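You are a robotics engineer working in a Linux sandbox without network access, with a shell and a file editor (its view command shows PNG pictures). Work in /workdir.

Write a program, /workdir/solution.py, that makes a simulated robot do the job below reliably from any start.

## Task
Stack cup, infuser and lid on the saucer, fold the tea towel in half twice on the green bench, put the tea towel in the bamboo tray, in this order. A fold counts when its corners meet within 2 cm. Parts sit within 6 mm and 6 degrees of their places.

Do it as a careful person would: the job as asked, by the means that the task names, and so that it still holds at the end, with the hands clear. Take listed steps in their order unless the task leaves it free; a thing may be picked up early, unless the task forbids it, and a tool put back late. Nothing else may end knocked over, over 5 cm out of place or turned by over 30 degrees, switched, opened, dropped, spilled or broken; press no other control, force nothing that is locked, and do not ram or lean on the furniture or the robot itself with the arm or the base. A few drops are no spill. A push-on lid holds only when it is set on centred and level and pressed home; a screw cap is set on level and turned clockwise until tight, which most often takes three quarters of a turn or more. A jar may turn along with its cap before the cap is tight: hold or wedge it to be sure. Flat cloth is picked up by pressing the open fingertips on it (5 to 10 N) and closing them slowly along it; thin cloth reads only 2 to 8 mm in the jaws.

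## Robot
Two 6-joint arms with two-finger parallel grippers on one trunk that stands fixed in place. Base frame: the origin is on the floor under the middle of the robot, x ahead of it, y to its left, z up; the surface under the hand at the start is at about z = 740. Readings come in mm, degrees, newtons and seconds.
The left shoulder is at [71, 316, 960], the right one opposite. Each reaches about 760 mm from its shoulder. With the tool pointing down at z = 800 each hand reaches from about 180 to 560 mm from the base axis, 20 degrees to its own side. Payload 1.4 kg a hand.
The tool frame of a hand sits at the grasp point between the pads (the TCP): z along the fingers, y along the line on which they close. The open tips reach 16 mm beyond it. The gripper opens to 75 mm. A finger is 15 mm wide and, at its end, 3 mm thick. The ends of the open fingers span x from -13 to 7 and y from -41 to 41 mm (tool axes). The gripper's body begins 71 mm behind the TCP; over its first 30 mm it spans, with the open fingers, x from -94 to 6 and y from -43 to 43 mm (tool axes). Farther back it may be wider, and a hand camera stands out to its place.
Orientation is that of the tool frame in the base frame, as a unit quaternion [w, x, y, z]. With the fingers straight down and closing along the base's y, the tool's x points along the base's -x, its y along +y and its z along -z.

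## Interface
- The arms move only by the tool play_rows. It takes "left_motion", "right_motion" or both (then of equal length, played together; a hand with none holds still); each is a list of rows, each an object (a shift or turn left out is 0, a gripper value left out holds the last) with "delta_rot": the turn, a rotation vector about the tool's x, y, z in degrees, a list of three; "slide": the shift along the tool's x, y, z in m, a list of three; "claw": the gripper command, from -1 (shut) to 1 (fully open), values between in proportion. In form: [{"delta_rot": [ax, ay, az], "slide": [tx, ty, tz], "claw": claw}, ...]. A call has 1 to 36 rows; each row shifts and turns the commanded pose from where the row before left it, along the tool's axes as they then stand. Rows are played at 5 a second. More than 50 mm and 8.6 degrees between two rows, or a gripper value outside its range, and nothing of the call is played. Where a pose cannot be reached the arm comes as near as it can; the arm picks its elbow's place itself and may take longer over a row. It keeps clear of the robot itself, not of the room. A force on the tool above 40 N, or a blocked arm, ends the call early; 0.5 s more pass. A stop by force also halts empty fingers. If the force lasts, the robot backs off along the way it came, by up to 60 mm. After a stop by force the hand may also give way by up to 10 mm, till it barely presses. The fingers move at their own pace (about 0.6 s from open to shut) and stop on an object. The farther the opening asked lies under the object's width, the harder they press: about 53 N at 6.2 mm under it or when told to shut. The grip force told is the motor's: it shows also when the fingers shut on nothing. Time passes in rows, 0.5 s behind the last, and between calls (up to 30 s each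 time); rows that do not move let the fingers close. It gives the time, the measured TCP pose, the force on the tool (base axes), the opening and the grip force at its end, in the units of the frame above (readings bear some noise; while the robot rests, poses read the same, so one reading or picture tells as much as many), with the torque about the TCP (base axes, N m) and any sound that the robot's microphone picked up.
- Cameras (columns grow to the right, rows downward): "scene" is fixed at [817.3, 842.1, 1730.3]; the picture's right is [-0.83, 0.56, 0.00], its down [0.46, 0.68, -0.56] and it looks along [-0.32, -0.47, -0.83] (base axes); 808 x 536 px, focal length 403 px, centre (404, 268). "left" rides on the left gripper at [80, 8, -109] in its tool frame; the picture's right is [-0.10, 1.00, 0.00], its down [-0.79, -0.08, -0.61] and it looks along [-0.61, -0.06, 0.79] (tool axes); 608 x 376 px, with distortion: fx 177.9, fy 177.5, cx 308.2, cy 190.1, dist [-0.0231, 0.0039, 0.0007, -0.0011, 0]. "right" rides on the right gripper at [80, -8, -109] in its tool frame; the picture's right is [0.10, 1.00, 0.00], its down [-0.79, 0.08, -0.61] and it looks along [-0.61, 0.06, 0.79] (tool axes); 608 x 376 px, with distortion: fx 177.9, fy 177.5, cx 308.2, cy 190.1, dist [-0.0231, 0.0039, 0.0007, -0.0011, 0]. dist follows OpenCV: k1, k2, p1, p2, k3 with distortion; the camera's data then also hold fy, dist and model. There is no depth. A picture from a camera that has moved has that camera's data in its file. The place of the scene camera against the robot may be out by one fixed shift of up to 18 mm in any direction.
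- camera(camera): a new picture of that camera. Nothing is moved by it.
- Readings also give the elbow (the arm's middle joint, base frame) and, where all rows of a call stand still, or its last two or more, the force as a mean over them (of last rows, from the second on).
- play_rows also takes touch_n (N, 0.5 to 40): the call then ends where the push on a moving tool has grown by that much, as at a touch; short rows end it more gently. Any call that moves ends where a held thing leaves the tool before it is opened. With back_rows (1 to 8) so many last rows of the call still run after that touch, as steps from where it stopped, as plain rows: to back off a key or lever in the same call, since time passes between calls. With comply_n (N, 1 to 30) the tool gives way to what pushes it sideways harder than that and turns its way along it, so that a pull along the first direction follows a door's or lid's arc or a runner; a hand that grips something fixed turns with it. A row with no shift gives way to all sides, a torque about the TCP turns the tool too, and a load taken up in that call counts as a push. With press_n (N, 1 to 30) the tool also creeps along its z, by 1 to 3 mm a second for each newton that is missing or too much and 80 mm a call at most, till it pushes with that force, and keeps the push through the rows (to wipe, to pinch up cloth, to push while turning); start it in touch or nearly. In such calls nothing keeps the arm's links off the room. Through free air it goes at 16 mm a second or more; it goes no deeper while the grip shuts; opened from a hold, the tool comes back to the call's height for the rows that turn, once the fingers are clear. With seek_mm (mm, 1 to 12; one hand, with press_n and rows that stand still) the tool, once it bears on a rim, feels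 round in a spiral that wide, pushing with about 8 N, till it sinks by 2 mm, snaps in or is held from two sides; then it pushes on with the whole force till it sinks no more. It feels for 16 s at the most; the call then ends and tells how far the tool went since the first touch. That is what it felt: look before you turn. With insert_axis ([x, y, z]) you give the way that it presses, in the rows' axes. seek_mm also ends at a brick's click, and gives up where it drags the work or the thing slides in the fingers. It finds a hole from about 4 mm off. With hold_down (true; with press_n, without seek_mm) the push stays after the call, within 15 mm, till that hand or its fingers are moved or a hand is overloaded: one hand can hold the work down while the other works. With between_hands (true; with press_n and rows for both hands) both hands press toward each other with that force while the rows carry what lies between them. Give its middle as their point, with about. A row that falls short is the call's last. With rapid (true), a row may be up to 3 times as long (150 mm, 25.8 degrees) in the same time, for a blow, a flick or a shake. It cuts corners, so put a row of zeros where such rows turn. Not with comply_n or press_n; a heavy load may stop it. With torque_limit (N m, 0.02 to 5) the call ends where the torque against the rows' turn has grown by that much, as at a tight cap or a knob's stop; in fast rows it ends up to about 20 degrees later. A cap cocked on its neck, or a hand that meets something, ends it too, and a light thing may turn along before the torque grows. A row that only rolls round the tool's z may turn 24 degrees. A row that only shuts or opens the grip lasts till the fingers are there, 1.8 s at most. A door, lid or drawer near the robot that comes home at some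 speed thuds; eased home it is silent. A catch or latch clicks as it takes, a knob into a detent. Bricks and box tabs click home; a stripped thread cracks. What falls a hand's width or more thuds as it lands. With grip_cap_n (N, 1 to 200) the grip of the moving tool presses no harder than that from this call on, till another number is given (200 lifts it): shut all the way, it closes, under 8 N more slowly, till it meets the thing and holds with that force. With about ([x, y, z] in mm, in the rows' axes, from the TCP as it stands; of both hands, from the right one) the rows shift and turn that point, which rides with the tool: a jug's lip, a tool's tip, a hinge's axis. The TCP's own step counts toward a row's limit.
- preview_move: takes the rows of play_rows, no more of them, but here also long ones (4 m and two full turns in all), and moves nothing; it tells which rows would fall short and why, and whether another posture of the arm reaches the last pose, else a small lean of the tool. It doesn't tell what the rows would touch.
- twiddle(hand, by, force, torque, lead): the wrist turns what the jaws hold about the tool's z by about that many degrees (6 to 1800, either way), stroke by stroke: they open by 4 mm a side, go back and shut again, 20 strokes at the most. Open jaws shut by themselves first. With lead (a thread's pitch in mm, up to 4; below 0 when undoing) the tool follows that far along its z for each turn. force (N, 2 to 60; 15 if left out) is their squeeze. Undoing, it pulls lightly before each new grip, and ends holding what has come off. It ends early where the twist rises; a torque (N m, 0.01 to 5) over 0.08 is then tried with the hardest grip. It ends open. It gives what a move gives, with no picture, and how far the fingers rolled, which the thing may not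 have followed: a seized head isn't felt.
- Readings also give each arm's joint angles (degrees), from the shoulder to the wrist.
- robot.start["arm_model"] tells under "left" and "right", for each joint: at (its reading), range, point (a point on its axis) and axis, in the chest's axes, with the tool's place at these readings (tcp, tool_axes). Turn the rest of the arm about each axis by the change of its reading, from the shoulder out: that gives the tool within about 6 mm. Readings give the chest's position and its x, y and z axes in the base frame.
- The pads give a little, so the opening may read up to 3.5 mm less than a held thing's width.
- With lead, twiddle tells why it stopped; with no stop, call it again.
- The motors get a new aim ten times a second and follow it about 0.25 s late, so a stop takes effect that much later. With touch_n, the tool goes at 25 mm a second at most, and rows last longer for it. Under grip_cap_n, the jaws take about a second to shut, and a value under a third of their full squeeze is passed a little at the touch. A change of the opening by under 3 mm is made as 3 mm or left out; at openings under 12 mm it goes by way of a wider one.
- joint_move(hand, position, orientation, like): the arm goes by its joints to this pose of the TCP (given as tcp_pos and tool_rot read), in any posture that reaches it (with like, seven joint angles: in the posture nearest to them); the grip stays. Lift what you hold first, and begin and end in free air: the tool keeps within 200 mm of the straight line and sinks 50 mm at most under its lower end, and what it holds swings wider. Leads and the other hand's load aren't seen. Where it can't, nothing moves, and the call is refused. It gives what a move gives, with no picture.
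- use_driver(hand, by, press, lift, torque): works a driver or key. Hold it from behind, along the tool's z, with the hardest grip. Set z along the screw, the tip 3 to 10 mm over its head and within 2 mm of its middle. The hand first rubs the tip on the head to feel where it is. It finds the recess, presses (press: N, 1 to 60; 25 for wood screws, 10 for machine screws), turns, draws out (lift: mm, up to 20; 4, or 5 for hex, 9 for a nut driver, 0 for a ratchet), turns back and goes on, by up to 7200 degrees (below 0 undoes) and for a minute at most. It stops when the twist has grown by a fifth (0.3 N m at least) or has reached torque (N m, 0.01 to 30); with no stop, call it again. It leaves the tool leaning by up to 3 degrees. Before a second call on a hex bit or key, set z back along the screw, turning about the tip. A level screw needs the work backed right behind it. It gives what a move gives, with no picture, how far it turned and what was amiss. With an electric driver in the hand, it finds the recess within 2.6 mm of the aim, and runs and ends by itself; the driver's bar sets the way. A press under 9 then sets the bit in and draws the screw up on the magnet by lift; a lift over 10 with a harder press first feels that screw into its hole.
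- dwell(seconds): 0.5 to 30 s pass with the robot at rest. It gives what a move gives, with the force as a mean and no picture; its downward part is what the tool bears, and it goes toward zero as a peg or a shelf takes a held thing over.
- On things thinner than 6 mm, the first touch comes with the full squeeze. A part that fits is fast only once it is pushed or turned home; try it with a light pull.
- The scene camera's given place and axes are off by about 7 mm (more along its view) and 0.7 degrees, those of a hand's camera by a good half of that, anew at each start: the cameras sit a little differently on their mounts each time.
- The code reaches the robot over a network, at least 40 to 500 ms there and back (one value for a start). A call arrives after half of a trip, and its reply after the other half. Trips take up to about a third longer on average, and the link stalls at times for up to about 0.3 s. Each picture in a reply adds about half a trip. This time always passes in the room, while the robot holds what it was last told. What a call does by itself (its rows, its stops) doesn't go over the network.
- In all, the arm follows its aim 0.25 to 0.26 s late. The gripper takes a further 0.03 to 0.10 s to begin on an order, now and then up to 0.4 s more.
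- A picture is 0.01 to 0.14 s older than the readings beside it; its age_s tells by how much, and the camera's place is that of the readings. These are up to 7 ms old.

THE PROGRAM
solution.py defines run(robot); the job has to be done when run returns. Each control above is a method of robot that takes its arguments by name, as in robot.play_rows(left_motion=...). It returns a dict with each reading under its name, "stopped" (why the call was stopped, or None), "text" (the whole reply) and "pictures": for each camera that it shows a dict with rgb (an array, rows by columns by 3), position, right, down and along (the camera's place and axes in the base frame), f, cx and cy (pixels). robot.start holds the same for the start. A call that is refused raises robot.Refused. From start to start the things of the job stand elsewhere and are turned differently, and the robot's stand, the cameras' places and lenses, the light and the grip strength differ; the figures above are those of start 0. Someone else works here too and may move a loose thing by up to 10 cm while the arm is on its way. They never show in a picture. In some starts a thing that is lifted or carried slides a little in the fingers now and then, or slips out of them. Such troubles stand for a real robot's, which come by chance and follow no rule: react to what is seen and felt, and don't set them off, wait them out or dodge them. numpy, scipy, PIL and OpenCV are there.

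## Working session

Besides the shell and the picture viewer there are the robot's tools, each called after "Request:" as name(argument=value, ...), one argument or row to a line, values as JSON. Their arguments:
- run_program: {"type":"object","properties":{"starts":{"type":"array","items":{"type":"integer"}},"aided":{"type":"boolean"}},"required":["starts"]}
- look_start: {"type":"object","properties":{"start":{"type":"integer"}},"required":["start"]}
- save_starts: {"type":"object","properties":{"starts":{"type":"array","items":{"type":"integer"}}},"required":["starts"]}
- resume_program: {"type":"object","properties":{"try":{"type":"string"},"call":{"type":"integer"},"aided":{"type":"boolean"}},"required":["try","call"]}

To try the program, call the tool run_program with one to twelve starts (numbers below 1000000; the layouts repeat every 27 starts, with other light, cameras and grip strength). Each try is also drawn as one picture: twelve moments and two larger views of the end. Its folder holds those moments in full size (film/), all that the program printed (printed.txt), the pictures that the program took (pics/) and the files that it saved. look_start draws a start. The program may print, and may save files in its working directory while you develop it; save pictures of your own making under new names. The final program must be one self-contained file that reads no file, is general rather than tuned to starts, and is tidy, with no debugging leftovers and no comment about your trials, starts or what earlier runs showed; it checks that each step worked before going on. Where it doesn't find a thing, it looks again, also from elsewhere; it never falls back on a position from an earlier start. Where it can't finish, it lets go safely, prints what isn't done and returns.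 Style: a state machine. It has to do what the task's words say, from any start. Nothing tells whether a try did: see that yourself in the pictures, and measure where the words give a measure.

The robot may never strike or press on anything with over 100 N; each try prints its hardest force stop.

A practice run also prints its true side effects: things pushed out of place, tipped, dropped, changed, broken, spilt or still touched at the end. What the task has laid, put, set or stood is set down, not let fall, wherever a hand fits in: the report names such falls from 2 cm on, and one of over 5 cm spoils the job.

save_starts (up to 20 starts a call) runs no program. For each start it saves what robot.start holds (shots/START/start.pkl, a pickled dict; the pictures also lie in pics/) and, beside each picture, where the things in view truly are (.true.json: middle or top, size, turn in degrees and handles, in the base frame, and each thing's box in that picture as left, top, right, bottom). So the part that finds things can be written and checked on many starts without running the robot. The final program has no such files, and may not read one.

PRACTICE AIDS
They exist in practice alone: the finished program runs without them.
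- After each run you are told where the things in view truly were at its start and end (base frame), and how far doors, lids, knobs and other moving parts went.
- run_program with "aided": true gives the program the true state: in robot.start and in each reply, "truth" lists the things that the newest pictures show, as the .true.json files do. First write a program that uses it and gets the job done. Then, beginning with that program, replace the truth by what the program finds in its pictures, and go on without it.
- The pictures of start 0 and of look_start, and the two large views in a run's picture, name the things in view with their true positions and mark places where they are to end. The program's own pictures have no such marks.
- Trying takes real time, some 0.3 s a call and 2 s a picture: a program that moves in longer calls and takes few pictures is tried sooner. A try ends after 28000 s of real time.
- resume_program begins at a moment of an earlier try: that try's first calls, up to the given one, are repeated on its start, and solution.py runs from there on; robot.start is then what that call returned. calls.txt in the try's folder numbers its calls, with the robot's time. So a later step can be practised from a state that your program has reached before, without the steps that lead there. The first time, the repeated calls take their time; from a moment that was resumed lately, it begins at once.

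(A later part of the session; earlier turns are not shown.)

```bash
cd /workdir; for s in 4 23; do echo == $s; cut -c1-230 runs/129_start$s/notes.txt | head -75; done
```

```text
== 4
[4 3] state find_towel
[9 5] tray [390,-567] yaw -0.0 d[299,299] w[222,222]
[9 5] towel [382,-200] yaw 1.3 d[310,307] w[458,460] || err [[-1,-2],[-2,0],[-2,1],[5,2]] top 752.0
[9 5] !FOUND 0 [382,-200] yaw 1.3 d[310,307] w[458,460] || [[232,-431,741],[543,-425,741],[532,33,741],[218,24,743]] top 752.0
[10 5] state slide_towel
[10 5] slide [74.5,28.2,0.0] 33
[15 9] towel [382,-200] yaw 1.1 d[310,306] w[458,459] || err [[-2,-1],[-2,-1],[-1,0],[7,3]] top 752.0
[21 16] pressed [5.5,-5.5,1.9] [7.4,0.1,5.0]
[23 19] state find_towel
[28 22] tray [390,-568] yaw 0.0 d[299,299] w[222,222]
[28 22] towel [462,-184] yaw 2.6 d[318,314] w[454,457] || err [[-2,-1],[0,1],[1,-1],[-1,0]] top 744.0
[28 22] !FOUND 0 [462,-184] yaw 2.6 d[318,314] w[454,457] || [[315,-417,741],[631,-405,741],[608,53,741],[296,37,743]] top 744.0
[29 22] state first_fold
[41 26] easing 63.00 [452.1,-86.2,0.0] {'left': 12, 'right': 0} [-15.3,9.0,9.0,9.0,9.0,9.0,9.0,9.0,9.0,-0.0,-0.0] [-12.3,-0.0,-0.0,-0.0,-0.0,-0.0,-0.0,-0.0,-0.0,-0.0,-0.0]
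[44 26] towel [463,-183] yaw 2.4 d[317,312] w[455,461] || err [[0,1],[1,-2],[1,1],[2,1]] top 744.0
[44 26] aim [342.4,-204.7,740.0] [587.2,-196.4,740.0] [16.1,18.5]
[50 35] pressed [4.1,-0.2,2.5] [6.7,0.4,4.7]
[54 42] PINCHED [2.3,2.3] [-2.1,-6.5] 44.32 [471,-186] yaw 4.3 d[319,322] w[403,424] || err [[-3,0],[0,0],[3,4],[-2,-12]] top 757.0
[76 52] state find_towel
[81 54] tray [390,-568] yaw 0.0 d[299,299] w[222,222]
[81 54] towel [464,-184] yaw 2.1 d[318,317] w[420,419] || err [[-3,-2],[-2,0],[0,1],[-1,-1]] top 764.0
[81 54] !FOUND 0 [464,-184] yaw 2.1 d[318,317] w[420,419] || [[314,-399,741],[631,-387,741],[616,31,741],[300,20,743]] top 764.0
[82 54] state slide_towel
[82 54] slide [-19.1,29.8,0.0] 0
[87 57] towel [464,-184] yaw 1.9 d[317,318] w[421,419] || err [[-3,-2],[-3,0],[1,1],[-1,0]] top 764.0
[93 64] pressed [0.1,-0.9,-0.2] [1.0,-0.7,2.3]
[95 67] state find_towel
[100 69] tray [390,-568] yaw 0.1 d[299,299] w[221,223]
[100 69] towel [449,-168] yaw 0.5 d[318,318] w[426,434] || err [[-1,-2],[2,1],[2,0],[0,-1]] top 757.0
[100 69] !FOUND 0 [449,-168] yaw 0.5 d[318,318] w[426,434] || [[293,-380,741],[608,-385,741],[604,50,741],[288,44,743]] top 757.0
[101 69] state first_fold
[104 72] easing 75.00 [453.1,-61.2,0.0] {'left': 0, 'right': 0} [-5.2,3.6,28.7,18.1,14.5,18.1,14.5,0.0,0.0,0.0,0.0] [-6.5,0.0,0.0,0.0,0.0,0.0,0.0,0.0,0.0,0.0,0.0]
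[107 72] towel [451,-167] yaw 0.3 d[317,318] w[426,440] || err [[1,0],[3,-2],[4,3],[2,2]] top 757.0
[107 72] aim [327.9,-184.1,740.0] [575.5,-185.9,740.0] [17.5,18.6]
[113 80] pressed [1.2,-1.1,2.4] [4.1,1.0,4.9]
[117 88] PINCHED [3.2,8.4] [11.6,7.6] 50.63 [453,-165] yaw -0.3 d[320,320] w[361,403] || err [[3,-1],[5,-1],[9,2],[7,-1]] top 773.0
[118 88] easing 75.00 [453.1,-61.2,0.0] {'left': 0, 'right': 0} [-5.2,7.1,28.6,17.9,14.4,17.9,14.4,-0.1,-0.1,-0.1,-0.1] [-6.6,-0.1,-0.1,-0.1,-0.1,-0.1,-0.1,-0.1,-0.1,-0.1,-0.1]
[119 92] hang [2.9,2.3]
[120 94] station [277.4,-231.2,971.6] [519.3,-289.5,967.8]
[121 95] station [283.4,-211.1,958.2] [525.0,-273.0,958.0]
[122 96] station [276.2,-237.7,952.7] [518.8,-303.1,950.5]
[123 97] station [278.2,-226.1,927.1] [522.0,-286.3,930.8]
[124 98] station [295.8,-167.3,889.5] [539.9,-228.3,889.9]
[125 100] station [312.5,-101.6,836.8] [557.4,-165.2,835.5]
[126 102] station [320.5,-70.4,791.3] [567.5,-133.0,790.1]
[127 102] station [322.9,-59.6,766.4] [569.7,-122.5,764.9]
[129 102] !ledge 11.19 15.22 [322.7,-58.6,766.8] [569.2,-122.4,763.6] || HALF [-8,-43,1] [-5,43,2] yaw -25.7 at [[278,-143,741],[530,-312,741]] top 796.0
[134 108] state find_towel
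[139 111] tray [390,-567] yaw 0.1 d[299,299] w[222,222]
[139 111] towel [425,-141] yaw -18.8 d[318,319] w[193,250] || HALF [-10,-44,0] [-7,43,2] yaw -25.4 at [[278,-143,741],[531,-311,741]] top 771.0
[139 111] !FOUND 1 [425,-141] yaw -18.8 d[318,319] w[193,250] || HALF [-10,-44,0] [-7,43,2] yaw -25.4 at [[278,-143,741],[531,-311,741]] top 771.0
[140 111] state check_fold
[140 111] state second_fold
[143 115] easing 180.00 [339.0,-140.6,0.0] {'left': 0, 'right': 0} [-5.6,0.0,18.5,11.1,14.8,29.4,36.6,36.6,36.6] [7.0,-0.0,3.5,3.5,14.1,27.9,34.6,34.6,31.3]
[148 118] state find_towel
[153 122] tray [390,-568] yaw 0.1 d[298,300] w[222,223]
[153 122] towel [425,-142] yaw -18.4 d[318,320] w[193,251] || HALF [-10,-44,0] [-7,43,2] yaw -25.4 at [[278,-143,741],[531,-311,741]] top 771.0
[153 122] !FOUND 1 [425,-142] yaw -18.4 d[318,320] w[193,251] || HALF [-10,-44,0] [-7,43,2] yaw -25.4 at [[278,-143,741],[531,-311,741]] top 771.0
[154 122] state check_fold
[154 122] state second_fold
[157 127] easing 180.00 [339.0,-141.9,0.0] {'left': 0, 'right': 0} [-5.5,0.0,18.5,11.1,14.8,29.4,36.6,36.6,36.6] [6.9,-0.0,3.5,3.5,14.1,27.9,34.6,34.6,31.3]
[162 130] state find_towel
[167 134] tray [391,-568] yaw -0.1 d[299,297] w[222,223]
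[167 134] towel [425,-142] yaw -18.4 d[318,319] w[193,251] || HALF [-10,-44,0] [-7,43,2] yaw -25.4 at [[278,-143,741],[531,-311,741]] top 771.0
[167 134] !FOUND 1 [425,-142] yaw -18.4 d[318,319] w[193,251] || HALF [-10,-44,0] [-7,43,2] yaw -25.4 at [[278,-143,741],[531,-311,741]] top 771.0
[168 134] state check_fold
[168 134] state second_fold
[171 138] easing 180.00 [339.0,-141.6,0.0] {'left': 0, 'right': 0} [-5.5,0.0,18.5,11.1,14.8,29.4,36.6,36.6,36.6] [6.9,-0.0,3.5,3.5,14.1,27.9,34.6,34.6,31.3]
[174 138] towel [423,-142] yaw -18.5 d[320,330] w[185,244] || HALF [-10,-44,0] [-7,43,2] yaw -25.4 at [[278,-143,741],[531,-311,741]] top 771.0
[174 138] side left -5.12 [453.1,-40.3,740.0]
[174 138] side right -0.50 [393.9,-242.2,740.0]
[180 146] pressed [-0.1,-1.0,0.3] [1.6,1.5,1.5]
[181 146] corner -4.62 [395.3,-242.1,741.6]
[185 150] pressed [0.2,-0.4,0.1] [2.3,0.5,1.3]
[186 150] corner -2.88 [396.4,-245.9,741.4]
== 23
[4 3] state find_towel
[9 5] tray [498,-519] yaw 0.5 d[298,297] w[222,221]
[9 5] towel [510,-142] yaw 0.5 d[309,308] w[458,459] || err [[1,-1],[-1,1],[-3,2],[3,3]] top 752.0
[9 5] !FOUND 0 [510,-142] yaw 0.5 d[309,308] w[458,459] || [[357,-372,741],[668,-372,741],[665,86,741],[351,83,743]] top 752.0
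[10 5] state slide_towel
[10 5] slide [-53.7,13.9,0.0] 0
[15 8] towel [510,-145] yaw 0.1 d[310,308] w[456,463] || err [[0,0],[-2,-5],[-2,0],[3,1]] top 752.0
[20 14] pressed [1.0,-2.6,-0.7] [0.2,0.3,0.2]
[22 17] state find_towel
[27 18] tray [498,-519] yaw 0.6 d[298,298] w[223,221]
[27 18] towel [471,-135] yaw 0.1 d[317,317] w[456,453] || err [[-2,0],[0,3],[-1,0],[-1,0]] top 743.0
[27 18] !FOUND 0 [471,-135] yaw 0.1 d[317,317] w[456,453] || [[315,-363,741],[630,-364,741],[630,91,741],[314,93,743]] top 743.0
[28 18] state first_fold
[35 22] easing 69.00 [534.5,-21.1,0.0] {'left': 12, 'right': 0} [-7.0,10.9,21.6,10.9,10.9,10.9,10.9,10.9,10.9,-0.0,-0.0] [-8.8,-0.0,-0.0,-0.0,-0.0,-0.0,-0.0,-0.0,-6.8,-10.2,-10.2]
[38 22] towel [471,-134] yaw -0.1 d[315,316] w[457,458] || err [[-1,1],[0,0],[-1,3],[-1,3]] top 743.0
[38 22] aim [348.5,-151.9,740.0] [594.4,-153.5,740.0] [17.3,17.8]
[43 29] pressed [0.3,-0.2,2.9] [3.1,-0.1,3.0]
[47 38] PINCHED [2.4,2.4] [2.7,-3.4] 39.42 [477,-136] yaw 1.0 d[318,318] w[416,421] || err [[-2,1],[1,3],[2,1],[0,2]] top 758.0
[52 38] easing 69.00 [534.2,-21.1,0.0] {'left': 12, 'right': 0} [-7.0,10.8,21.6,10.8,10.8,10.8,10.8,10.8,10.8,-0.1,-0.1] [-8.9,-3.5,-0.1,-0.1,-0.1,-0.1,-0.1,-0.1,-6.9,-10.2,-10.2]
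[53 43] hang [2.4,2.0]
[54 44] station [341.1,-171.3,965.4] [576.1,-253.8,970.0]
[55 45] station [349.0,-153.5,957.6] [583.0,-239.0,956.7]
[56 46] station [340.4,-183.3,956.6] [575.5,-268.8,950.3]
[57 47] station [344.3,-164.5,926.3] [578.1,-251.3,932.3]
[58 48] station [366.6,-109.3,891.0] [602.8,-194.7,891.2]
[59 50] station [390.0,-47.4,834.5] [625.5,-136.4,833.6]
[60 51] station [401.0,-17.6,792.6] [638.4,-104.5,790.9]
[61 52] station [405.3,-6.3,764.6] [642.9,-89.6,763.2]
[63 52] !ledge 3.51 4.70 [404.8,-5.8,764.5] [642.0,-89.6,762.0] || HALF [-1,6,1] [-4,6,2] yaw -19.6 at [[309,-177,741],[607,-283,741]] top 776.0
[68 58] state find_towel
[70 61] state find_towel
[75 62] tray [497,-524] yaw -1.1 d[300,299] w[216,246]
[75 62] towel [494,-118] yaw -19.2 d[320,320] w[229,233] || HALF [-1,6,1] [-4,6,2] yaw -19.6 at [[309,-177,741],[607,-283,741]] top 753.0
[75 62] !FOUND 1 [494,-118] yaw -19.2 d[320,320] w[229,233] || HALF [-1,6,1] [-4,6,2] yaw -19.6 at [[309,-177,741],[607,-283,741]] top 753.0
[76 62] state check_fold
[76 62] state second_fold
[79 67] easing 180.00 [354.9,-118.5,0.0] {'left': 0, 'right': 0} [-4.9,3.2,10.0,6.6,16.7,29.8,36.0,36.0,36.0] [7.1,-0.0,10.6,3.5,14.1,27.9,34.6,34.6,31.3]
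[82 67] towel [493,-122] yaw -19.1 d[323,323] w[219,222] || HALF [-1,6,1] [-4,6,2] yaw -19.6 at [[309,-177,741],[607,-283,741]] top 753.0
[82 67] side left -5.41 [533.7,-19.3,740.0]
[82 67] side right -4.08 [457.3,-225.5,740.0]
[88 74] pressed [1.9,-2.5,2.0] [1.2,2.0,0.5]
[89 74] corner 0.92 [457.1,-228.2,740.5]
[94 84] PINCHED [2.7,3.1] [12.8,4.1] 32.34 [499,-120] yaw -20.0 d[303,280] w[229,208] || HALF [-1,8,1] [3,10,1] yaw -18.9 at [[329,-182,741],[598,-275,741]] top 769.0
[95 84] easing 180.00 [354.9,-128.5,0.0] {'left': 0, 'right': 0} [-1.5,3.1,13.3,6.5,16.6,29.7,36.0,36.0,36.0] [7.1,0.0,7.1,3.6,14.1,27.9,34.6,34.6,31.3]
[96 87] hang [2.7,2.7]
[102 102] state find_towel
[107 106] tray [498,-519] yaw 0.5 d[297,297] w[222,221]
[107 106] towel [428,-114] yaw -1.3 d[157,156] w[252,240] || GAP 21.5 [[-8,11,-1],[3,-1,2],[3,-8,0],[3,-2,-1]] at [501,-235,742] top 771.0
[107 106] !FOUND 2 [428,-114] yaw -1.3 d[157,156] w[252,240] || GAP 21.5 [[-8,11,-1],[3,-1,2],[3,-8,0],[3,-2,-1]] at [501,-235,742] top 771.0
[108 106] state check_fold
[108 106] state move_towel
[113 109] towel [428,-113] yaw -0.9 d[154,166] w[259,247] || GAP 21.5 [[-8,11,-1],[3,-1,2],[3,-8,0],[3,-2,-1]] at [501,-235,742] top 771.0
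[113 109] bite at [506.1,-241.7,740.0] [506.8,-241.5,740.0]
[118 115] pressed [-1.4,-0.6,-3.4]
[119 125] !BITTEN 5.10 || GAP 18.5 [[-6,0,-7],[3,-2,9],[2,0,4],[1,3,-6]] at [468,-200,749] top 770.0
[121 128] hang 4.80
[124 132] over 4.80
[125 137] laid 4.40
[126 140] !open || [[543,-406,745],[411,-575,772],[415,-580,760],[416,-577,746]] top 800.0
[128 141] !END || [[543,-406,745],[396,-578,756],[399,-581,750],[416,-578,746]] top 800.0
[129 141] state check_tray
[134 144] tray [498,-530] yaw -0.2 d[298,298] w[234,251]
[134 144] towel [530,-477] yaw 2.1 d[213,191] w[220,286] || err [[-113,-184],[245,-39],[219,249],[15,208]] top 800.0
```

```bash
cd /workdir; for s in 7 18; do echo == $s; cut -c1-230 runs/129_start$s/notes.txt | head -62; done; cat /tmp/z.py /tmp/t.py
```

```text
== 7
[4 3] state find_towel
[9 5] tray [387,-322] yaw -0.1 d[299,299] w[223,224]
[9 5] towel [445,54] yaw 6.5 d[308,310] w[459,458] || err [[1,-3],[-1,-1],[-1,1],[3,3]] top 752.0
[9 5] !FOUND 0 [445,54] yaw 6.5 d[308,310] w[459,458] || [[317,-189,741],[625,-156,741],[575,298,741],[263,262,743]] top 752.0
[10 5] state first_fold
[13 8] easing 75.00 [448.4,76.4,0.0] {'left': 0, 'right': 0} [-7.2,-0.0,3.6,-0.0,-0.0,-0.0,-0.0,-0.0,-0.0,-0.0,-0.0] [-9.0,-13.5,-0.0,-0.0,-0.0,-0.0,-0.0,-0.0,-0.0,-0.0,-0.0]
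[16 8] towel [445,54] yaw 6.4 d[310,309] w[458,460] || err [[-2,-1],[-1,-2],[-2,2],[3,3]] top 752.0
[16 8] aim [327.9,23.3,740.0] [566.2,50.2,740.0] [10.0,18.3]
[22 15] pressed [0.9,1.1,2.1] [7.2,1.9,2.1]
[26 22] PINCHED [2.0,2.4] [5.4,-4.9] 43.48 [452,56] yaw 7.7 d[317,318] w[416,415] || err [[-1,-1],[0,5],[2,0],[1,0]] top 757.0
[27 22] easing 75.00 [448.4,76.4,0.0] {'left': 0, 'right': 0} [-7.2,-0.0,-0.0,-0.0,-0.0,-0.0,-0.0,-0.0,-0.0,-0.0,-0.0] [-12.4,-13.6,-0.1,-0.1,-0.1,-0.1,-0.1,-0.1,-0.1,-0.1,-0.1]
[28 27] hang [2.0,2.4]
[29 28] station [268.1,-97.0,964.8] [516.3,-153.3,965.4]
[30 29] station [277.9,-73.1,958.2] [524.6,-134.9,958.3]
[31 30] station [268.0,-105.5,954.1] [514.8,-165.4,950.7]
[32 31] station [273.6,-86.1,928.4] [519.3,-148.5,931.7]
[33 32] station [289.7,-27.8,889.9] [537.1,-87.0,891.6]
[34 34] station [306.4,34.4,835.9] [554.0,-25.6,834.4]
[35 35] station [314.0,65.5,791.9] [561.4,4.1,790.4]
[36 36] station [317.8,79.0,763.5] [565.3,17.9,765.2]
[38 36] !ledge 0.13 1.38 [318.1,79.3,763.5] [565.0,18.1,764.2] || HALF [0,-4,1] [0,-2,2] yaw -13.9 at [[242,-97,741],[548,-174,741]] top 776.0
[43 38] !ledge 0.13 1.59 [319.8,80.6,763.1] [562.2,18.2,760.9] || HALF [0,-4,1] [0,-1,2] yaw -13.9 at [[242,-97,741],[548,-174,741]] top 776.0
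[48 40] !ledge 0.19 1.40 [319.0,83.1,764.1] [566.3,23.4,765.8] || HALF [-2,-1,2] [-1,-1,1] yaw -14.1 at [[242,-97,741],[548,-174,741]] top 778.0
[53 42] !ledge 0.72 1.39 [320.3,86.3,763.6] [566.2,26.0,763.3] || HALF [-3,1,1] [-3,-1,1] yaw -14.3 at [[242,-97,741],[548,-174,741]] top 777.0
[58 44] !ledge 2.42 2.58 [319.8,91.9,762.8] [558.0,22.2,752.2] || HALF [-7,7,1] [-6,-1,2] yaw -14.9 at [[240,-96,741],[546,-173,741]] top 776.0
[62 46] !ledge 3.60 2.92 [321.0,93.1,763.2] [559.9,20.9,745.8] || HALF [-9,9,1] [-6,-1,2] yaw -15.1 at [[240,-96,741],[545,-173,741]] top 776.0
[66 47] !ledge 3.68 3.26 [320.9,93.1,763.2] [562.0,20.7,746.8] || HALF [-9,9,1] [-7,-1,2] yaw -15.3 at [[240,-96,741],[545,-174,741]] top 777.0
[71 53] state find_towel
[76 56] tray [387,-323] yaw 0.2 d[300,299] w[220,217]
[76 56] towel [418,-30] yaw -17.2 d[326,322] w[232,197] || HALF [-9,9,1] [-6,-1,2] yaw -15.6 at [[240,-96,741],[544,-176,741]] top 771.0
[76 56] !FOUND 1 [418,-30] yaw -17.2 d[326,322] w[232,197] || HALF [-9,9,1] [-6,-1,2] yaw -15.6 at [[240,-96,741],[544,-176,741]] top 771.0
[77 56] state check_fold
[77 56] state second_fold
[80 60] easing 180.00 [339.0,-30.3,0.0] {'left': 0, 'right': 0} [-5.1,0.0,7.4,3.7,14.8,29.4,36.6,36.6,36.6] [6.4,-0.0,3.5,3.5,14.1,27.9,34.6,34.6,34.6]
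[83 60] towel [417,-28] yaw -17.1 d[330,326] w[233,197] || HALF [-9,9,1] [-6,-1,2] yaw -15.7 at [[239,-96,741],[543,-176,741]] top 771.0
[83 60] side left -8.52 [446.5,76.2,740.0]
[83 60] side right -3.63 [386.9,-131.1,740.0]
[87 64] pressed [-0.6,-1.0,-0.2] [-0.4,1.5,-1.4]
[88 64] corner 1.96 [384.7,-134.1,739.1]
[94 70] pressed [-0.1,0.3,-0.1] [0.6,2.1,0.9]
[95 70] corner -3.16 [385.8,-130.1,741.1]
[101 77] pressed [0.2,-0.2,-0.3] [-0.4,1.1,0.7]
[102 77] corner -1.56 [384.5,-131.9,740.7]
[106 89] PINCHED [2.4,2.8] [-4.9,-4.3] 30.79 [422,-25] yaw -16.0 d[300,293] w[230,207] || HALF [-11,9,1] [-11,-3,1] yaw -15.4 at [[261,-100,741],[536,-169,741]] top 769.0
[107 89] easing 180.00 [339.0,-25.7,0.0] {'left': 0, 'right': 0} [-5.1,-0.0,11.1,3.7,14.8,29.4,36.5,36.5,36.5] [6.4,0.0,3.6,3.6,14.1,27.9,34.6,34.6,34.6]
[108 92] hang [2.4,2.4]
[114 102] state find_towel
[119 106] tray [387,-323] yaw -0.1 d[300,300] w[224,225]
[119 106] towel [439,-9] yaw 1.2 d[234,196] w[253,242] || err [[-117,-5],[81,-4],[-22,135],[-43,125]] top 788.0
[119 106] !FOUND 2 [439,-9] yaw 1.2 d[234,196] w[253,242] || [[448,-126,741],[483,-128,741],[550,-28,741],[375,-3,741]] top 788.0
[120 106] state check_fold
[120 106] state move_towel
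[127 112] state find_towel
[132 114] tray [387,-326] yaw -0.4 d[300,299] w[224,224]
[132 114] towel [412,-22] yaw 0.2 d[160,162] w[221,226] || err [[-117,-7],[7,-4],[-57,121],[-44,91]] top 788.0
[132 114] !FOUND 2 [412,-22] yaw 0.2 d[160,162] w[221,226] || [[448,-126,741],[484,-129,741],[550,-28,741],[375,-3,741]] top 788.0
[133 114] state check_fold
[133 114] state move_towel
[138 117] towel [411,-20] yaw -0.4 d[156,167] w[219,223] || err [[-118,-5],[2,0],[-53,121],[-45,91]] top 788.0
[138 117] bite at [486.0,-129.1,740.0] [486.6,-129.5,740.0]
[142 122] pressed [-0.1,-0.7,-5.7]
[143 127] !BITTEN 4.00 || HALF [61,-84,0] [-93,-56,4] yaw -2.3 at [[380,-14,741],[555,-35,741]] top 786.0
== 18
[4 3] state find_towel
[9 6] tray [392,-469] yaw -0.2 d[299,299] w[222,223]
[9 6] towel [396,-105] yaw 2.5 d[310,310] w[460,458] || err [[-1,-4],[-1,1],[-1,0],[3,2]] top 752.0
[9 6] !FOUND 0 [396,-105] yaw 2.5 d[310,310] w[460,458] || [[251,-339,741],[561,-327,741],[542,131,741],[228,115,743]] top 752.0
[10 6] state slide_towel
[10 6] slide [60.7,11.5,0.0] 27
[15 12] towel [395,-106] yaw 2.6 d[310,313] w[458,457] || err [[-1,-4],[-2,0],[-1,-1],[1,0]] top 752.0
[19 19] pressed [3.1,-1.6,3.3] [2.2,0.1,3.6]
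[21 22] state find_towel
[26 26] tray [392,-470] yaw -0.1 d[299,299] w[222,222]
[26 26] towel [458,-99] yaw 2.6 d[318,316] w[455,455] || err [[-3,-2],[-1,1],[1,-2],[-1,-1]] top 744.0
[26 26] !FOUND 0 [458,-99] yaw 2.6 d[318,316] w[455,455] || [[313,-332,741],[628,-320,741],[605,138,741],[291,122,743]] top 744.0
[27 26] state first_fold
[30 31] easing 75.00 [452.5,19.8,0.0] {'left': 0, 'right': 0} [-5.9,-0.0,10.9,3.6,-0.0,3.6,-0.0,-0.0,-0.0,-0.0,-0.0] [-7.4,-0.0,-0.0,-0.0,-0.0,-0.0,-0.0,-0.0,-0.0,-0.0,-0.0]
[33 31] towel [459,-98] yaw 2.4 d[316,314] w[454,460] || err [[-1,1],[0,-2],[0,0],[1,1]] top 744.0
[33 31] aim [338.1,-119.7,740.0] [582.9,-111.1,740.0] [13.5,18.4]
[39 41] pressed [-0.0,0.5,3.3] [5.7,0.8,3.9]
[43 52] PINCHED [2.0,2.0] [1.4,-2.6] 41.03 [465,-99] yaw 3.4 d[317,319] w[413,419] || err [[-2,2],[0,0],[2,-1],[1,-1]] top 757.0
[46 52] easing 69.00 [452.5,19.8,0.0] {'left': 0, 'right': 0} [-7.9,-0.1,7.2,-0.1,-0.1,-0.1,-0.1,-0.1,-0.1,-0.1,-0.1] [-9.9,-0.1,-0.1,-0.1,-0.1,-0.1,-0.1,-0.1,-0.1,-0.1,-0.1]
[47 60] hang [2.0,2.0]
[48 61] station [258.8,-127.8,966.3] [496.2,-215.0,970.6]
[49 62] station [267.3,-110.5,957.8] [504.1,-199.3,956.6]
[50 63] station [255.6,-139.7,956.1] [493.3,-228.0,951.3]
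[51 64] station [261.0,-123.8,927.0] [498.0,-211.6,930.4]
[52 66] station [284.3,-66.2,890.5] [522.6,-154.5,890.2]
[53 68] station [308.0,-6.7,835.8] [546.9,-95.0,835.1]
[54 70] station [318.2,24.1,792.0] [557.5,-64.1,791.3]
[55 71] station [323.1,36.1,764.1] [561.5,-52.3,764.0]
[57 71] !ledge 0.73 1.39 [323.8,36.3,764.0] [561.3,-52.1,762.6] || HALF [-1,-3,2] [-2,-8,0] yaw -19.7 at [[229,-130,741],[527,-234,741]] top 775.0
[62 75] !ledge 0.22 1.65 [324.3,38.6,763.6] [562.6,-48.9,764.4] || HALF [-1,-3,2] [-3,-6,0] yaw -19.5 at [[230,-130,741],[528,-234,741]] top 776.0
[67 79] !ledge 0.57 1.71 [324.7,41.7,764.2] [562.2,-47.0,763.8] || HALF [-2,-2,2] [-3,-4,1] yaw -19.6 at [[230,-129,741],[528,-234,741]] top 775.0
[72 82] !ledge 0.82 2.30 [326.0,45.2,763.8] [562.8,-44.6,760.6] || HALF [-2,2,1] [-3,-1,1] yaw -19.5 at [[230,-130,741],[528,-234,741]] top 775.0
[77 87] !ledge 2.08 2.02 [327.3,47.5,763.7] [565.6,-41.2,764.5] || HALF [-1,6,1] [-2,2,2] yaw -19.7 at [[230,-129,741],[528,-234,741]] top 777.0
[82 90] !ledge 3.82 2.61 [328.6,49.9,764.0] [566.3,-38.9,764.1] || HALF [0,7,2] [-1,4,2] yaw -19.7 at [[230,-129,741],[528,-234,741]] top 776.0
[86 93] !ledge 4.48 5.16 [328.5,50.0,764.1] [566.9,-35.8,764.4] || HALF [-1,8,2] [-1,6,2] yaw -19.6 at [[230,-129,741],[528,-234,741]] top 777.0
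[91 102] state find_towel
[96 105] tray [393,-469] yaw -0.0 d[298,299] w[221,223]
[96 105] towel [418,-74] yaw -20.0 d[318,318] w[229,225] || HALF [0,7,2] [1,10,2] yaw -19.8 at [[232,-127,741],[528,-235,741]] top 753.0
[96 105] !FOUND 1 [418,-74] yaw -20.0 d[318,318] w[229,225] || HALF [0,7,2] [1,10,2] yaw -19.8 at [[232,-127,741],[528,-235,741]] top 753.0
[97 105] state check_fold
[97 105] state second_fold
[100 111] easing 180.00 [339.0,-73.6,0.0] {'left': 0, 'right': 0} [-5.9,0.0,11.1,3.7,14.8,29.4,36.6,36.6,36.6] [7.4,-0.0,3.5,3.5,14.1,27.9,34.6,34.6,31.3]
[103 111] towel [416,-73] yaw -19.6 d[323,325] w[227,222] || HALF [0,7,2] [1,10,2] yaw -19.8 at [[232,-127,741],[528,-235,741]] top 753.0
[103 111] side left -4.84 [453.4,32.7,740.0]
[103 111] side right -3.94 [379.7,-179.4,740.0]
[109 121] pressed [-1.9,0.3,1.1] [0.3,0.7,-0.0]
[110 121] corner 1.78 [378.3,-183.4,740.1]
[114 127] pressed [0.5,0.7,0.9] [2.6,0.9,1.5]
[115 127] corner -1.63 [381.6,-180.8,741.5]
[120 134] pressed [-0.5,0.3,0.8] [2.2,1.1,1.2]
[121 134] corner -2.24 [383.3,-181.1,741.3]
[125 143] PINCHED [4.6,2.3] [-0.5,17.1] 22.49 [420,-71] yaw -19.7 d[312,291] w[223,222] || HALF [-4,9,1] [6,11,2] yaw -19.3 at [[248,-129,741],[523,-227,741]] top 764.0
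[126 143] easing 180.00 [339.0,-74.9,0.0] {'left': 0, 'right': 0} [-5.9,-0.1,11.0,3.6,14.7,29.3,36.5,36.5,36.5] [7.5,0.2,3.7,3.7,14.2,28.1,34.7,34.7,34.7]
[127 149] hang [4.0,2.0]
[132 159] state find_towel
[137 163] tray [393,-470] yaw -0.1 d[299,299] w[222,222]
[137 163] towel [481,-62] yaw -9.4 d[145,156] w[214,234] || GAP 49.6 [[-21,22,-9],[11,-3,9],[7,-16,8],[4,-2,-9]] at [528,-169,750] top 773.0
[137 163] !FOUND 1 [481,-62] yaw -9.4 d[145,156] w[214,234] || GAP 49.6 [[-21,22,-9],[11,-3,9],[7,-16,8],[4,-2,-9]] at [528,-169,750] top 773.0
[138 163] state check_fold
[138 163] state second_fold
[141 169] easing 180.00 [339.0,-62.0,0.0] {'left': 0, 'right': 0} [-2.8,0.0,7.4,3.7,14.8,29.4,36.6,36.6,36.6] [3.5,-0.0,3.5,3.5,14.1,27.9,34.6,34.6,34.6]
[144 169] towel [479,-60] yaw -8.9 d[166,173] w[208,224] || GAP 49.6 [[-21,22,-9],[11,-3,9],[7,-16,8],[4,-2,-9]] at [528,-169,750] top 773.0
# z RUN:tag:cam[:x,y] ... zoomed crops (flipped hand pics)
import sys,glob;sys.path.insert(0,'/workdir/dev')
from tutil import *
ims=[]
for a in sys.argv[2:]:
    run,tag,cam=a.split(':')[:3]
    d=pickle.load(open(sorted(glob.glob(f'/workdir/runs/{run}*/data.pkl'),key=len)[0],'rb'))
    for p in d['pics']:
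        if p['cam'][0]!=cam or p['tag']!=tag: continue
        im=np.clip(np.array(p['rgb'])*1.25,0,255).astype(np.uint8);t=tr(p['truth']).get('tea towel')
        px=Picture(p,campose(p)).project(np.array(t['own_corners'],float));c=px.mean(0).astype(int);w=50
        im=np.pad(im,((100,100),(100,100),(0,0)))[c[1]+100-w:c[1]+100+w,c[0]+100-w:c[0]+100+w]
        if cam!='s': im=im[::-1,::-1]
        im=cv2.resize(np.ascontiguousarray(im),(260,260),interpolation=cv2.INTER_CUBIC)
        cv2.putText(im,f"{run} {cam} {tag}",(5,14),0,.45,(255,255,0),1);ims.append(im)
grid(ims,int(sys.argv[1]))
# t RUNS cam tags cols [zoom]: hand crops by tag
import sys,glob;sys.path.insert(0,'/workdir/dev')
from tutil import *
ims=[];z=len(sys.argv)>5
for run in sys.argv[1].split(','):
    d=pickle.load(open(sorted(glob.glob(f'/workdir/runs/{run}*/data.pkl'),key=len)[0],'rb'))
    for p in d['pics']:
        if p['cam'][0] not in sys.argv[2] or p['tag'] not in sys.argv[3].split(','): continue
        im=np.clip(np.array(p['rgb'])*1.3,0,255).astype(np.uint8)
        if p['cam']=='scene':
            t=tr(p['truth']).get('tea towel') if p['truth'] else None;c=Picture(p,campose(p)).project(np.array([t['centre']]))[0].astype(int) if t else np.array([400,268])
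            im=np.pad(im,((100,100),(100,100),(0,0)))[c[1]+45:c[1]+155,c[0]+25:c[0]+175]
        else: im=im[::-1,::-1][150:282,210:390] if z else im[::-1,::-1][120:340,150:450]
        im=cv2.resize(np.ascontiguousarray(im),(300,220),interpolation=cv2.INTER_CUBIC)
        cv2.putText(im,f"{run} {p['cam'][0]}{p['call']} {p['tag']}",(5,14),0,.45,(255,255,0),1);ims.append(im)
grid(ims,int(sys.argv[4]))
```

```bash
cd /workdir; cat > /tmp/s.py <<'EOF'
import sys,pickle,glob,numpy as np
for run in sys.argv[1].split(','):
    d=pickle.load(open(glob.glob(f'/workdir/runs/{run}/data.pkl')[0],'rb'))
    a,b=(map(int,sys.argv[2:4]) if len(sys.argv)>2 else (0,0))
    for i,(n,k,r,tag) in enumerate(d['log'],1):
        if n=='camera': continue
        if r.get('stopped') or a<=i<=b:
            if n=='preview_move': print(run,i,'preview',r['text'][:260].replace('\n',' '));continue
            print(run,i,tag,{h[0]:len(v) for h,v in k.items() if 'motion' in h},r['t'],r['stopped'],'| L',r['left_tcp_pos'],r['left_wrist_force'],r['left_joint angles'],'| R',r['right_tcp_pos'],r['right_wrist_force'],r['right_joint angles'])
EOF
python3 /tmp/s.py 129_start7 35 68 | cut -c1-420; python3 /tmp/s.py 129_start23 64 72 | cut -c1-420;  python3 /tmp/s.py 129_start4 31 73 | grep preview | cut -c1-300
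```

```text
129_start7 35 station {'l': 3, 'r': 3} 35.3 None | L [315.1, 65.1, 807.5] [0.9, -0.9, 2.3] [44.6, 17.9, 0.0, 126.8, 13.2, 101.7, 29.8] | R [556.6, 23.0, 814.5] [-6.7, -4.6, 0.5] [36.8, 65.7, 0.0, 44.2, 43.9, 114.5, 49.1]
129_start7 36 station {'l': 2, 'r': 2} 36.2 None | L [318.7, 78.5, 778.7] [-0.4, -1.9, 1.9] [42.5, 21.7, 0.0, 130.3, 5.8, 100.9, 27.7] | R [559.9, 37.3, 789.5] [-6.6, -5.6, 1.2] [37.7, 71.4, 0.0, 38.6, 43.6, 114.9, 50.5]
129_start7 40 ledge {'l': 1, 'r': 1} 37.3 None | L [318.2, 80.3, 776.8] [0.3, -0.3, -0.3] [42.0, 21.7, 0.0, 131.1, 4.8, 100.2, 27.0] | R [559.5, 38.5, 787.7] [-5.8, -5.6, -0.2] [37.9, 73.2, 0.0, 35.3, 46.0, 114.9, 50.7]
129_start7 41 ledge {'l': 1, 'r': 1} 38.1 None | L [319.6, 80.2, 778.7] [0.8, -0.8, -1.7] [41.9, 21.6, 0.0, 130.6, 5.5, 100.2, 27.2] | R [557.7, 37.8, 786.7] [-0.9, -1.1, -1.4] [38.0, 72.8, 0.0, 36.2, 45.6, 115.2, 50.7]
129_start7 45 ledge {'l': 1, 'r': 1} 39.2 None | L [318.9, 81.7, 780.6] [1.6, -1.6, -1.6] [41.7, 20.8, 0.0, 131.3, 5.1, 100.2, 27.2] | R [561.3, 43.4, 792.0] [-5.3, -4.3, 0.1] [38.2, 74.0, 0.0, 32.9, 46.8, 115.3, 50.7]
129_start7 46 ledge {'l': 1, 'r': 1} 40.0 None | L [318.6, 82.8, 779.8] [1.6, -0.6, 0.4] [41.7, 20.9, 0.0, 131.5, 5.0, 100.3, 27.0] | R [561.6, 42.9, 792.0] [-5.9, -4.1, 0.2] [38.2, 74.5, 0.0, 31.9, 47.5, 115.3, 50.7]
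129_start7 50 ledge {'l': 1, 'r': 1} 41.1 None | L [319.6, 85.5, 779.2] [1.3, -1.3, -0.3] [41.3, 20.9, 0.0, 131.6, 5.0, 100.3, 26.9] | R [561.4, 45.0, 790.7] [-5.5, -4.4, 1.4] [38.3, 75.2, 0.0, 30.7, 48.0, 115.3, 50.7]
129_start7 51 ledge {'l': 1, 'r': 1} 41.8 None | L [319.9, 85.9, 779.3] [0.2, -0.7, -1.4] [41.2, 20.9, 0.0, 131.6, 5.0, 100.3, 26.7] | R [561.5, 45.8, 789.6] [-5.5, -5.3, 0.9] [38.4, 76.6, 0.0, 28.1, 49.6, 115.3, 50.7]
129_start7 55 ledge {'l': 1, 'r': 1} 43.0 None | L [319.6, 91.3, 778.8] [1.2, -1.7, -1.0] [40.5, 20.4, 0.0, 132.4, 4.6, 99.9, 25.6] | R [558.1, 46.1, 784.4] [-21.8, -17.6, -2.9] [38.6, 77.9, 0.0, 26.6, 50.8, 115.3, 50.7]
129_start7 56 ledge {'l': 1, 'r': 1} 43.6 stopped in row 1 (right hand): the force on the tool passed its limit at 40 N (the readings are from after the stop); the commanded pose is now the measured one | L [319.5, 91.5, 778.5] [0.2, -0.9, -0.9] [40.5, 20.5, 0.0, 132.4, 4.6, 100.0, 25.8] | R [553.5, 42.5, 776.9] [5.6, 4.4, -0.7] [38.6, 78.0, 0.0, 27.5, 51.3, 115.2, 50.7]
129_start7 60 ledge {'l': 2, 'r': 2} 45.5 stopped in row 2 (right hand): the force on the tool passed its limit at 40 N (the readings are from after the stop); the commanded pose is now the measured one | L [320.8, 92.7, 778.9] [0.0, -0.8, 0.1] [40.1, 20.4, 0.0, 132.5, 4.5, 99.8, 25.9] | R [554.8, 41.3, 769.6] [1.0, 0.8, -2.3] [38.8, 79.1, 0.0, 27.1, 50.7, 116.7, 51.2]
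129_start7 64 ledge {'l': 3, 'r': 3} 47.2 stopped in row 3 (right hand): the force on the tool passed its limit at 42 N (the readings are from after the stop); the commanded pose is now the measured one | L [320.8, 92.7, 778.9] [0.7, -0.3, 0.2] [40.1, 20.4, 0.0, 132.5, 4.5, 99.8, 25.9] | R [556.1, 41.0, 769.4] [2.3, 1.4, -1.5] [39.2, 79.4, 0.0, 26.8, 50.4, 118.5, 51.3]
129_start7 68 ledge {'l': 4, 'r': 4} 49.1 None | L [320.7, 92.6, 778.9] [0.0, -0.5, -0.8] [40.2, 20.4, 0.0, 132.5, 4.5, 99.9, 25.9] | R [557.2, 41.1, 772.0] [3.4, 2.9, 3.0] [39.3, 78.7, 0.0, 27.8, 49.7, 119.1, 51.4]
129_start7 69 ledge {'l': 2, 'r': 2} 50.8 stopped in row 2 (right hand): the force on the tool passed its limit at 41 N (the readings are from after the stop); the commanded pose is now the measured one | L [322.7, 96.1, 792.6] [0.5, -1.3, 1.6] [39.5, 17.8, 0.0, 131.8, 7.8, 99.8, 25.3] | R [554.9, 35.7, 769.9] [-2.2, -2.4, -0.3] [40.1, 79.7, 0.0, 26.8, 51.1, 123.2, 51.7]
129_start7 70 ledge {'l': 2, 'r': 2} 52.0 stopped in row 2 (right hand): the force on the tool passed its limit at 40 N (the readings are from after the stop); the commanded pose is now the measured one | L [323.4, 96.1, 827.9] [-0.2, -0.1, 0.9] [39.4, 12.2, 0.0, 128.8, 16.4, 99.7, 25.2] | R [544.2, 25.4, 787.3] [-3.8, -3.5, -1.7] [40.0, 77.9, 0.0, 25.9, 57.2, 123.3, 51.7]
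129_start7 126 state {'r': 2} 111.3 stopped in row 2 (right hand): the force on the tool passed its limit at 40 N (the readings are from after the stop); the commanded pose is now the measured one | L [317.9, 215.5, 976.2] [-0.3, 0.7, 0.3] [16.8, 9.7, 0.0, 95.0, 75.7, 89.9, 8.4] | R [559.3, -107.7, 812.9] [-3.0, -1.0, -1.7] [20.6, 71.6, 0.0, 29.1, 66.1, 85.5, -11.2]
129_start23 65 ledge {'l': 4, 'r': 4} 54.6 None | L [397.3, -15.6, 782.1] [-2.7, 2.0, 0.5] [44.4, 39.3, 0.0, 100.5, 13.5, 98.3, 17.9] | R [635.9, -98.9, 766.5] [0.4, -0.8, -0.2] [19.6, 74.5, 0.0, 37.2, 39.8, 100.9, 39.0]
129_start23 66 ledge {'l': 1, 'r': 1} 55.6 None | L [399.8, -8.6, 804.8] [1.9, -1.2, -1.8] [43.6, 36.2, 0.0, 99.7, 17.6, 98.2, 17.3] | R [631.4, -95.9, 781.2] [7.5, 2.8, -2.3] [20.1, 77.0, 0.0, 28.1, 48.6, 100.9, 39.3]
129_start23 67 ledge {'l': 2, 'r': 2} 56.6 None | L [401.7, -9.1, 850.1] [-0.7, -0.4, -2.0] [43.5, 31.9, 0.0, 95.3, 26.3, 98.1, 17.0] | R [632.0, -95.8, 826.1] [2.5, 1.0, -3.3] [20.0, 77.4, 0.0, 17.2, 58.1, 100.9, 39.3]
129_start23 68 ledge {'l': 3, 'r': 3} 57.9 None | L [403.9, 41.5, 921.1] [-1.5, 1.4, -2.0] [38.1, 19.9, 0.0, 96.3, 36.0, 96.1, 11.8] | R [636.3, -141.7, 910.4] [-2.8, -1.4, 1.3] [15.3, 68.5, 0.0, 16.8, 64.0, 98.6, 35.6]
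129_start23 69 preview every row is in reach
129_start23 70 state {'l': 11, 'r': 11} 61.3 stopped in row 11 (right hand): the arm was blocked; the commanded pose is now the measured one | L [307.3, 105.7, 975.4] [0.8, -0.5, -0.6] [34.6, 15.2, 0.0, 88.0, 73.5, 88.6, 20.6] | R [310.3, -324.0, 976.3] [-1.2, 0.4, -1.4] [-3.4, 10.2, 0.0, 95.6, 80.3, 89.3, -14.7]
129_start23 71 preview every row is in reach
129_start23 72 state {'l': 1, 'r': 1} 62.3 None | L [342.3, 106.0, 974.9] [-3.1, 2.1, -2.2] [31.4, 21.2, 0.0, 80.0, 74.9, 88.4, 18.2] | R [338.8, -323.1, 978.0] [-3.1, 0.0, -0.8] [-3.3, 15.6, 0.0, 88.2, 81.2, 88.4, -15.0]
129_start23 88 side {'l': 6, 'r': 6} 74.4 stopped in row 6 (left hand): the force on the tool passed its limit at 40 N (the readings are from after the stop); the commanded pose is now the measured one | L [541.1, -29.4, 766.0] [5.7, -0.9, 4.1] [28.7, 80.9, 0.0, 24.0, 60.7, 56.0, -74.5] | R [457.0, -229.6, 753.7] [-1.0, 0.5, 2.2] [4.0, 41.4, 0.0, 103.0, 27.8, 62.0, -65.9]
129_start23 90 corner {'l': 6, 'r': 6} 77.2 stopped in row 4 (left hand): the force on the tool passed its limit at 40 N (the readings are from after the stop); the commanded pose is now the measured one | L [536.3, -33.1, 761.5] [4.5, -1.9, -0.5] [28.8, 80.8, 0.0, 25.5, 59.7, 54.3, -74.3] | R [462.9, -228.7, 753.3] [0.2, -0.6, 2.0] [3.9, 41.7, 0.0, 102.9, 26.2, 61.6, -65.9]
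129_start4 32 preview left hand would fall short: row 3, 4, 5, 11, 12 (row 3: the arm would meet the other arm; short by 68.0 mm and 7.0 degrees; no clear posture reaches the last pose from here; it does with the tool turned by [-11.0, 2.0, -10.0] degrees about the base axes) right
129_start4 33 preview left hand would fall short: row 3, 4, 5, 11, 12 (row 3: the arm would meet the other arm; short by 68.0 mm and 7.0 degrees; no clear posture reaches the last pose from here; it does with the tool turned by [-12.0, 2.0, -9.0] degrees about the base axes) right 
129_start4 34 preview left hand would fall short: row 3, 4, 5, 7, 11, 12 (row 3: the arm would meet the other arm; short by 34.0 mm and 4.0 degrees; another posture of the arm reaches the last pose) right hand would fall short: row 5 (row 5: the arm would meet the other arm; short 
129_start4 35 preview left hand would fall short: row 3, 4, 5, 11, 12 (row 3: the arm would meet the other arm; short by 34.0 mm and 4.0 degrees; another posture of the arm reaches the last pose) right hand would fall short: row 5, 6, 8 (row 5: the arm would meet the other arm; sho
129_start4 36 preview left hand would fall short: row 4, 11, 12 (row 4: the arm would meet the other arm; short by 41.0 mm and 0.0 degrees; another posture of the arm reaches the last pose)
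129_start4 37 preview left hand would fall short: row 4, 11, 12 (row 4: the arm would meet the other arm; short by 33.0 mm and 2.0 degrees; another posture of the arm reaches the last pose)
129_start4 38 preview left hand would fall short: row 4, 11, 12 (row 4: the arm would meet the other arm; short by 28.0 mm and 0.0 degrees; another posture of the arm reaches the last pose)
129_start4 39 preview left hand would fall short: row 4, 11, 12 (row 4: the arm would meet the other arm; short by 14.0 mm and 1.0 degrees; another posture of the arm reaches the last pose)
129_start4 40 preview left hand would fall short: row 11 (row 11: the arm would meet the robot's body; short by 32.0 mm and 7.0 degrees; another posture of the arm reaches the last pose)
129_start4 41 preview every row is in reach
129_start4 55 preview left hand would fall short: row 2, 10, 11 (row 2: the arm would meet the other arm; short by 69.0 mm and 7.0 degrees; no clear posture reaches the last pose from here; it does with the tool turned by [-6.0, 11.0, -7.0] degrees about the base axes) right hand w
129_start4 56 preview left hand would fall short: row 2, 10, 11 (row 2: the arm would meet the other arm; short by 69.0 mm and 7.0 degrees; no clear posture reaches the last pose from here; it does with the tool turned by [-6.0, 11.0, -7.0] degrees about the base axes) right hand w
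129_start4 57 preview left hand would fall short: row 2, 3, 10, 11 (row 2: the arm would meet the other arm; short by 46.0 mm and 6.0 degrees; no clear posture reaches the last pose from here; it does with the tool turned by [-12.0, 3.0, -9.0] degrees about the base axes)
129_start4 58 preview left hand would fall short: row 2, 3, 10, 11 (row 2: the arm would meet the other arm; short by 46.0 mm and 6.0 degrees; no clear posture reaches the last pose from here; it does with the tool turned by [-12.0, 3.0, -9.0] degrees about the base axes) right han
129_start4 59 preview left hand would fall short: row 3, 10, 11 (row 3: the arm would meet the other arm; short by 35.0 mm and 0.0 degrees; another posture of the arm reaches the last pose)
129_start4 60 preview left hand would fall short: row 3, 10, 11 (row 3: the arm would meet the other arm; short by 22.0 mm and 1.0 degrees; another posture of the arm reaches the last pose)
129_start4 61 preview left hand would fall short: row 3, 10, 11 (row 3: the arm would meet the other arm; short by 27.0 mm and 0.0 degrees; no clear posture reaches the last pose from here; it does with the tool turned by [-12.0, 3.0, -9.0] degrees about the base axes)
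129_start4 62 preview left hand would fall short: row 10, 11 (row 10: the arm would meet the robot's body; short by 35.0 mm and 7.0 degrees; no clear posture reaches the last pose from here; it does with the tool turned by [-12.0, 3.0, -9.0] degrees about the base axes)
129_start4 63 preview left hand would fall short: row 10, 11 (row 10: the arm would meet the robot's body; short by 34.0 mm and 7.0 degrees; another posture of the arm reaches the last pose)
129_start4 64 preview left hand would fall short: row 10, 11 (row 10: the arm would meet the robot's body; short by 34.0 mm and 7.0 degrees; another posture of the arm reaches the last pose)
129_start4 65 preview left hand would fall short: row 10, 11 (row 10: the arm would meet the robot's body; short by 37.0 mm and 15.0 degrees; no clear posture reaches the last pose from here; it does with the tool turned by [-12.0, 3.0, -9.0] degrees about the base axes)
129_start4 66 preview left hand would fall short: row 10, 11 (row 10: the arm would meet the robot's body; short by 36.0 mm and 15.0 degrees; no clear posture reaches the last pose from here; it does with the tool turned by [-12.0, 3.0, -9.0] degrees about the base axes)
129_start4 67 preview left hand would fall short: row 3, 10, 11 (row 3: the arm would meet the other arm; short by 38.0 mm and 0.0 degrees; no clear posture reaches the last pose from here; it does with the tool turned by [-7.0, 11.0, -7.0] degrees about the base axes)
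129_start4 68 preview left hand would fall short: row 3, 10, 11 (row 3: the arm would meet the other arm; short by 16.0 mm and 1.0 degrees; no clear posture reaches the last pose from here; it does with the tool turned by [-7.0, 11.0, -7.0] degrees about the base axes)
129_start4 69 preview left hand would fall short: row 10 (row 10: the arm would meet the robot's body; short by 33.0 mm and 14.0 degrees; another posture of the arm reaches the last pose)
129_start4 70 preview left hand would fall short: row 10 (row 10: the arm would meet the robot's body; short by 32.0 mm and 13.0 degrees; another posture of the arm reaches the last pose)
129_start4 71 preview left hand would fall short: row 10, 11 (row 10: the arm would meet the robot's body; short by 43.0 mm and 27.0 degrees; no clear posture reaches the last pose from here; it does with the tool turned by [-7.0, 11.0, -7.0] degrees about the base axes)
129_start4 72 preview left hand would fall short: row 3, 10, 11 (row 3: the arm would meet the other arm; short by 5.0 mm and 0.0 degrees; no clear posture reaches the last pose from here; it does with the tool turned by [-7.0, 11.0, -7.0] degrees about the base axes)
```

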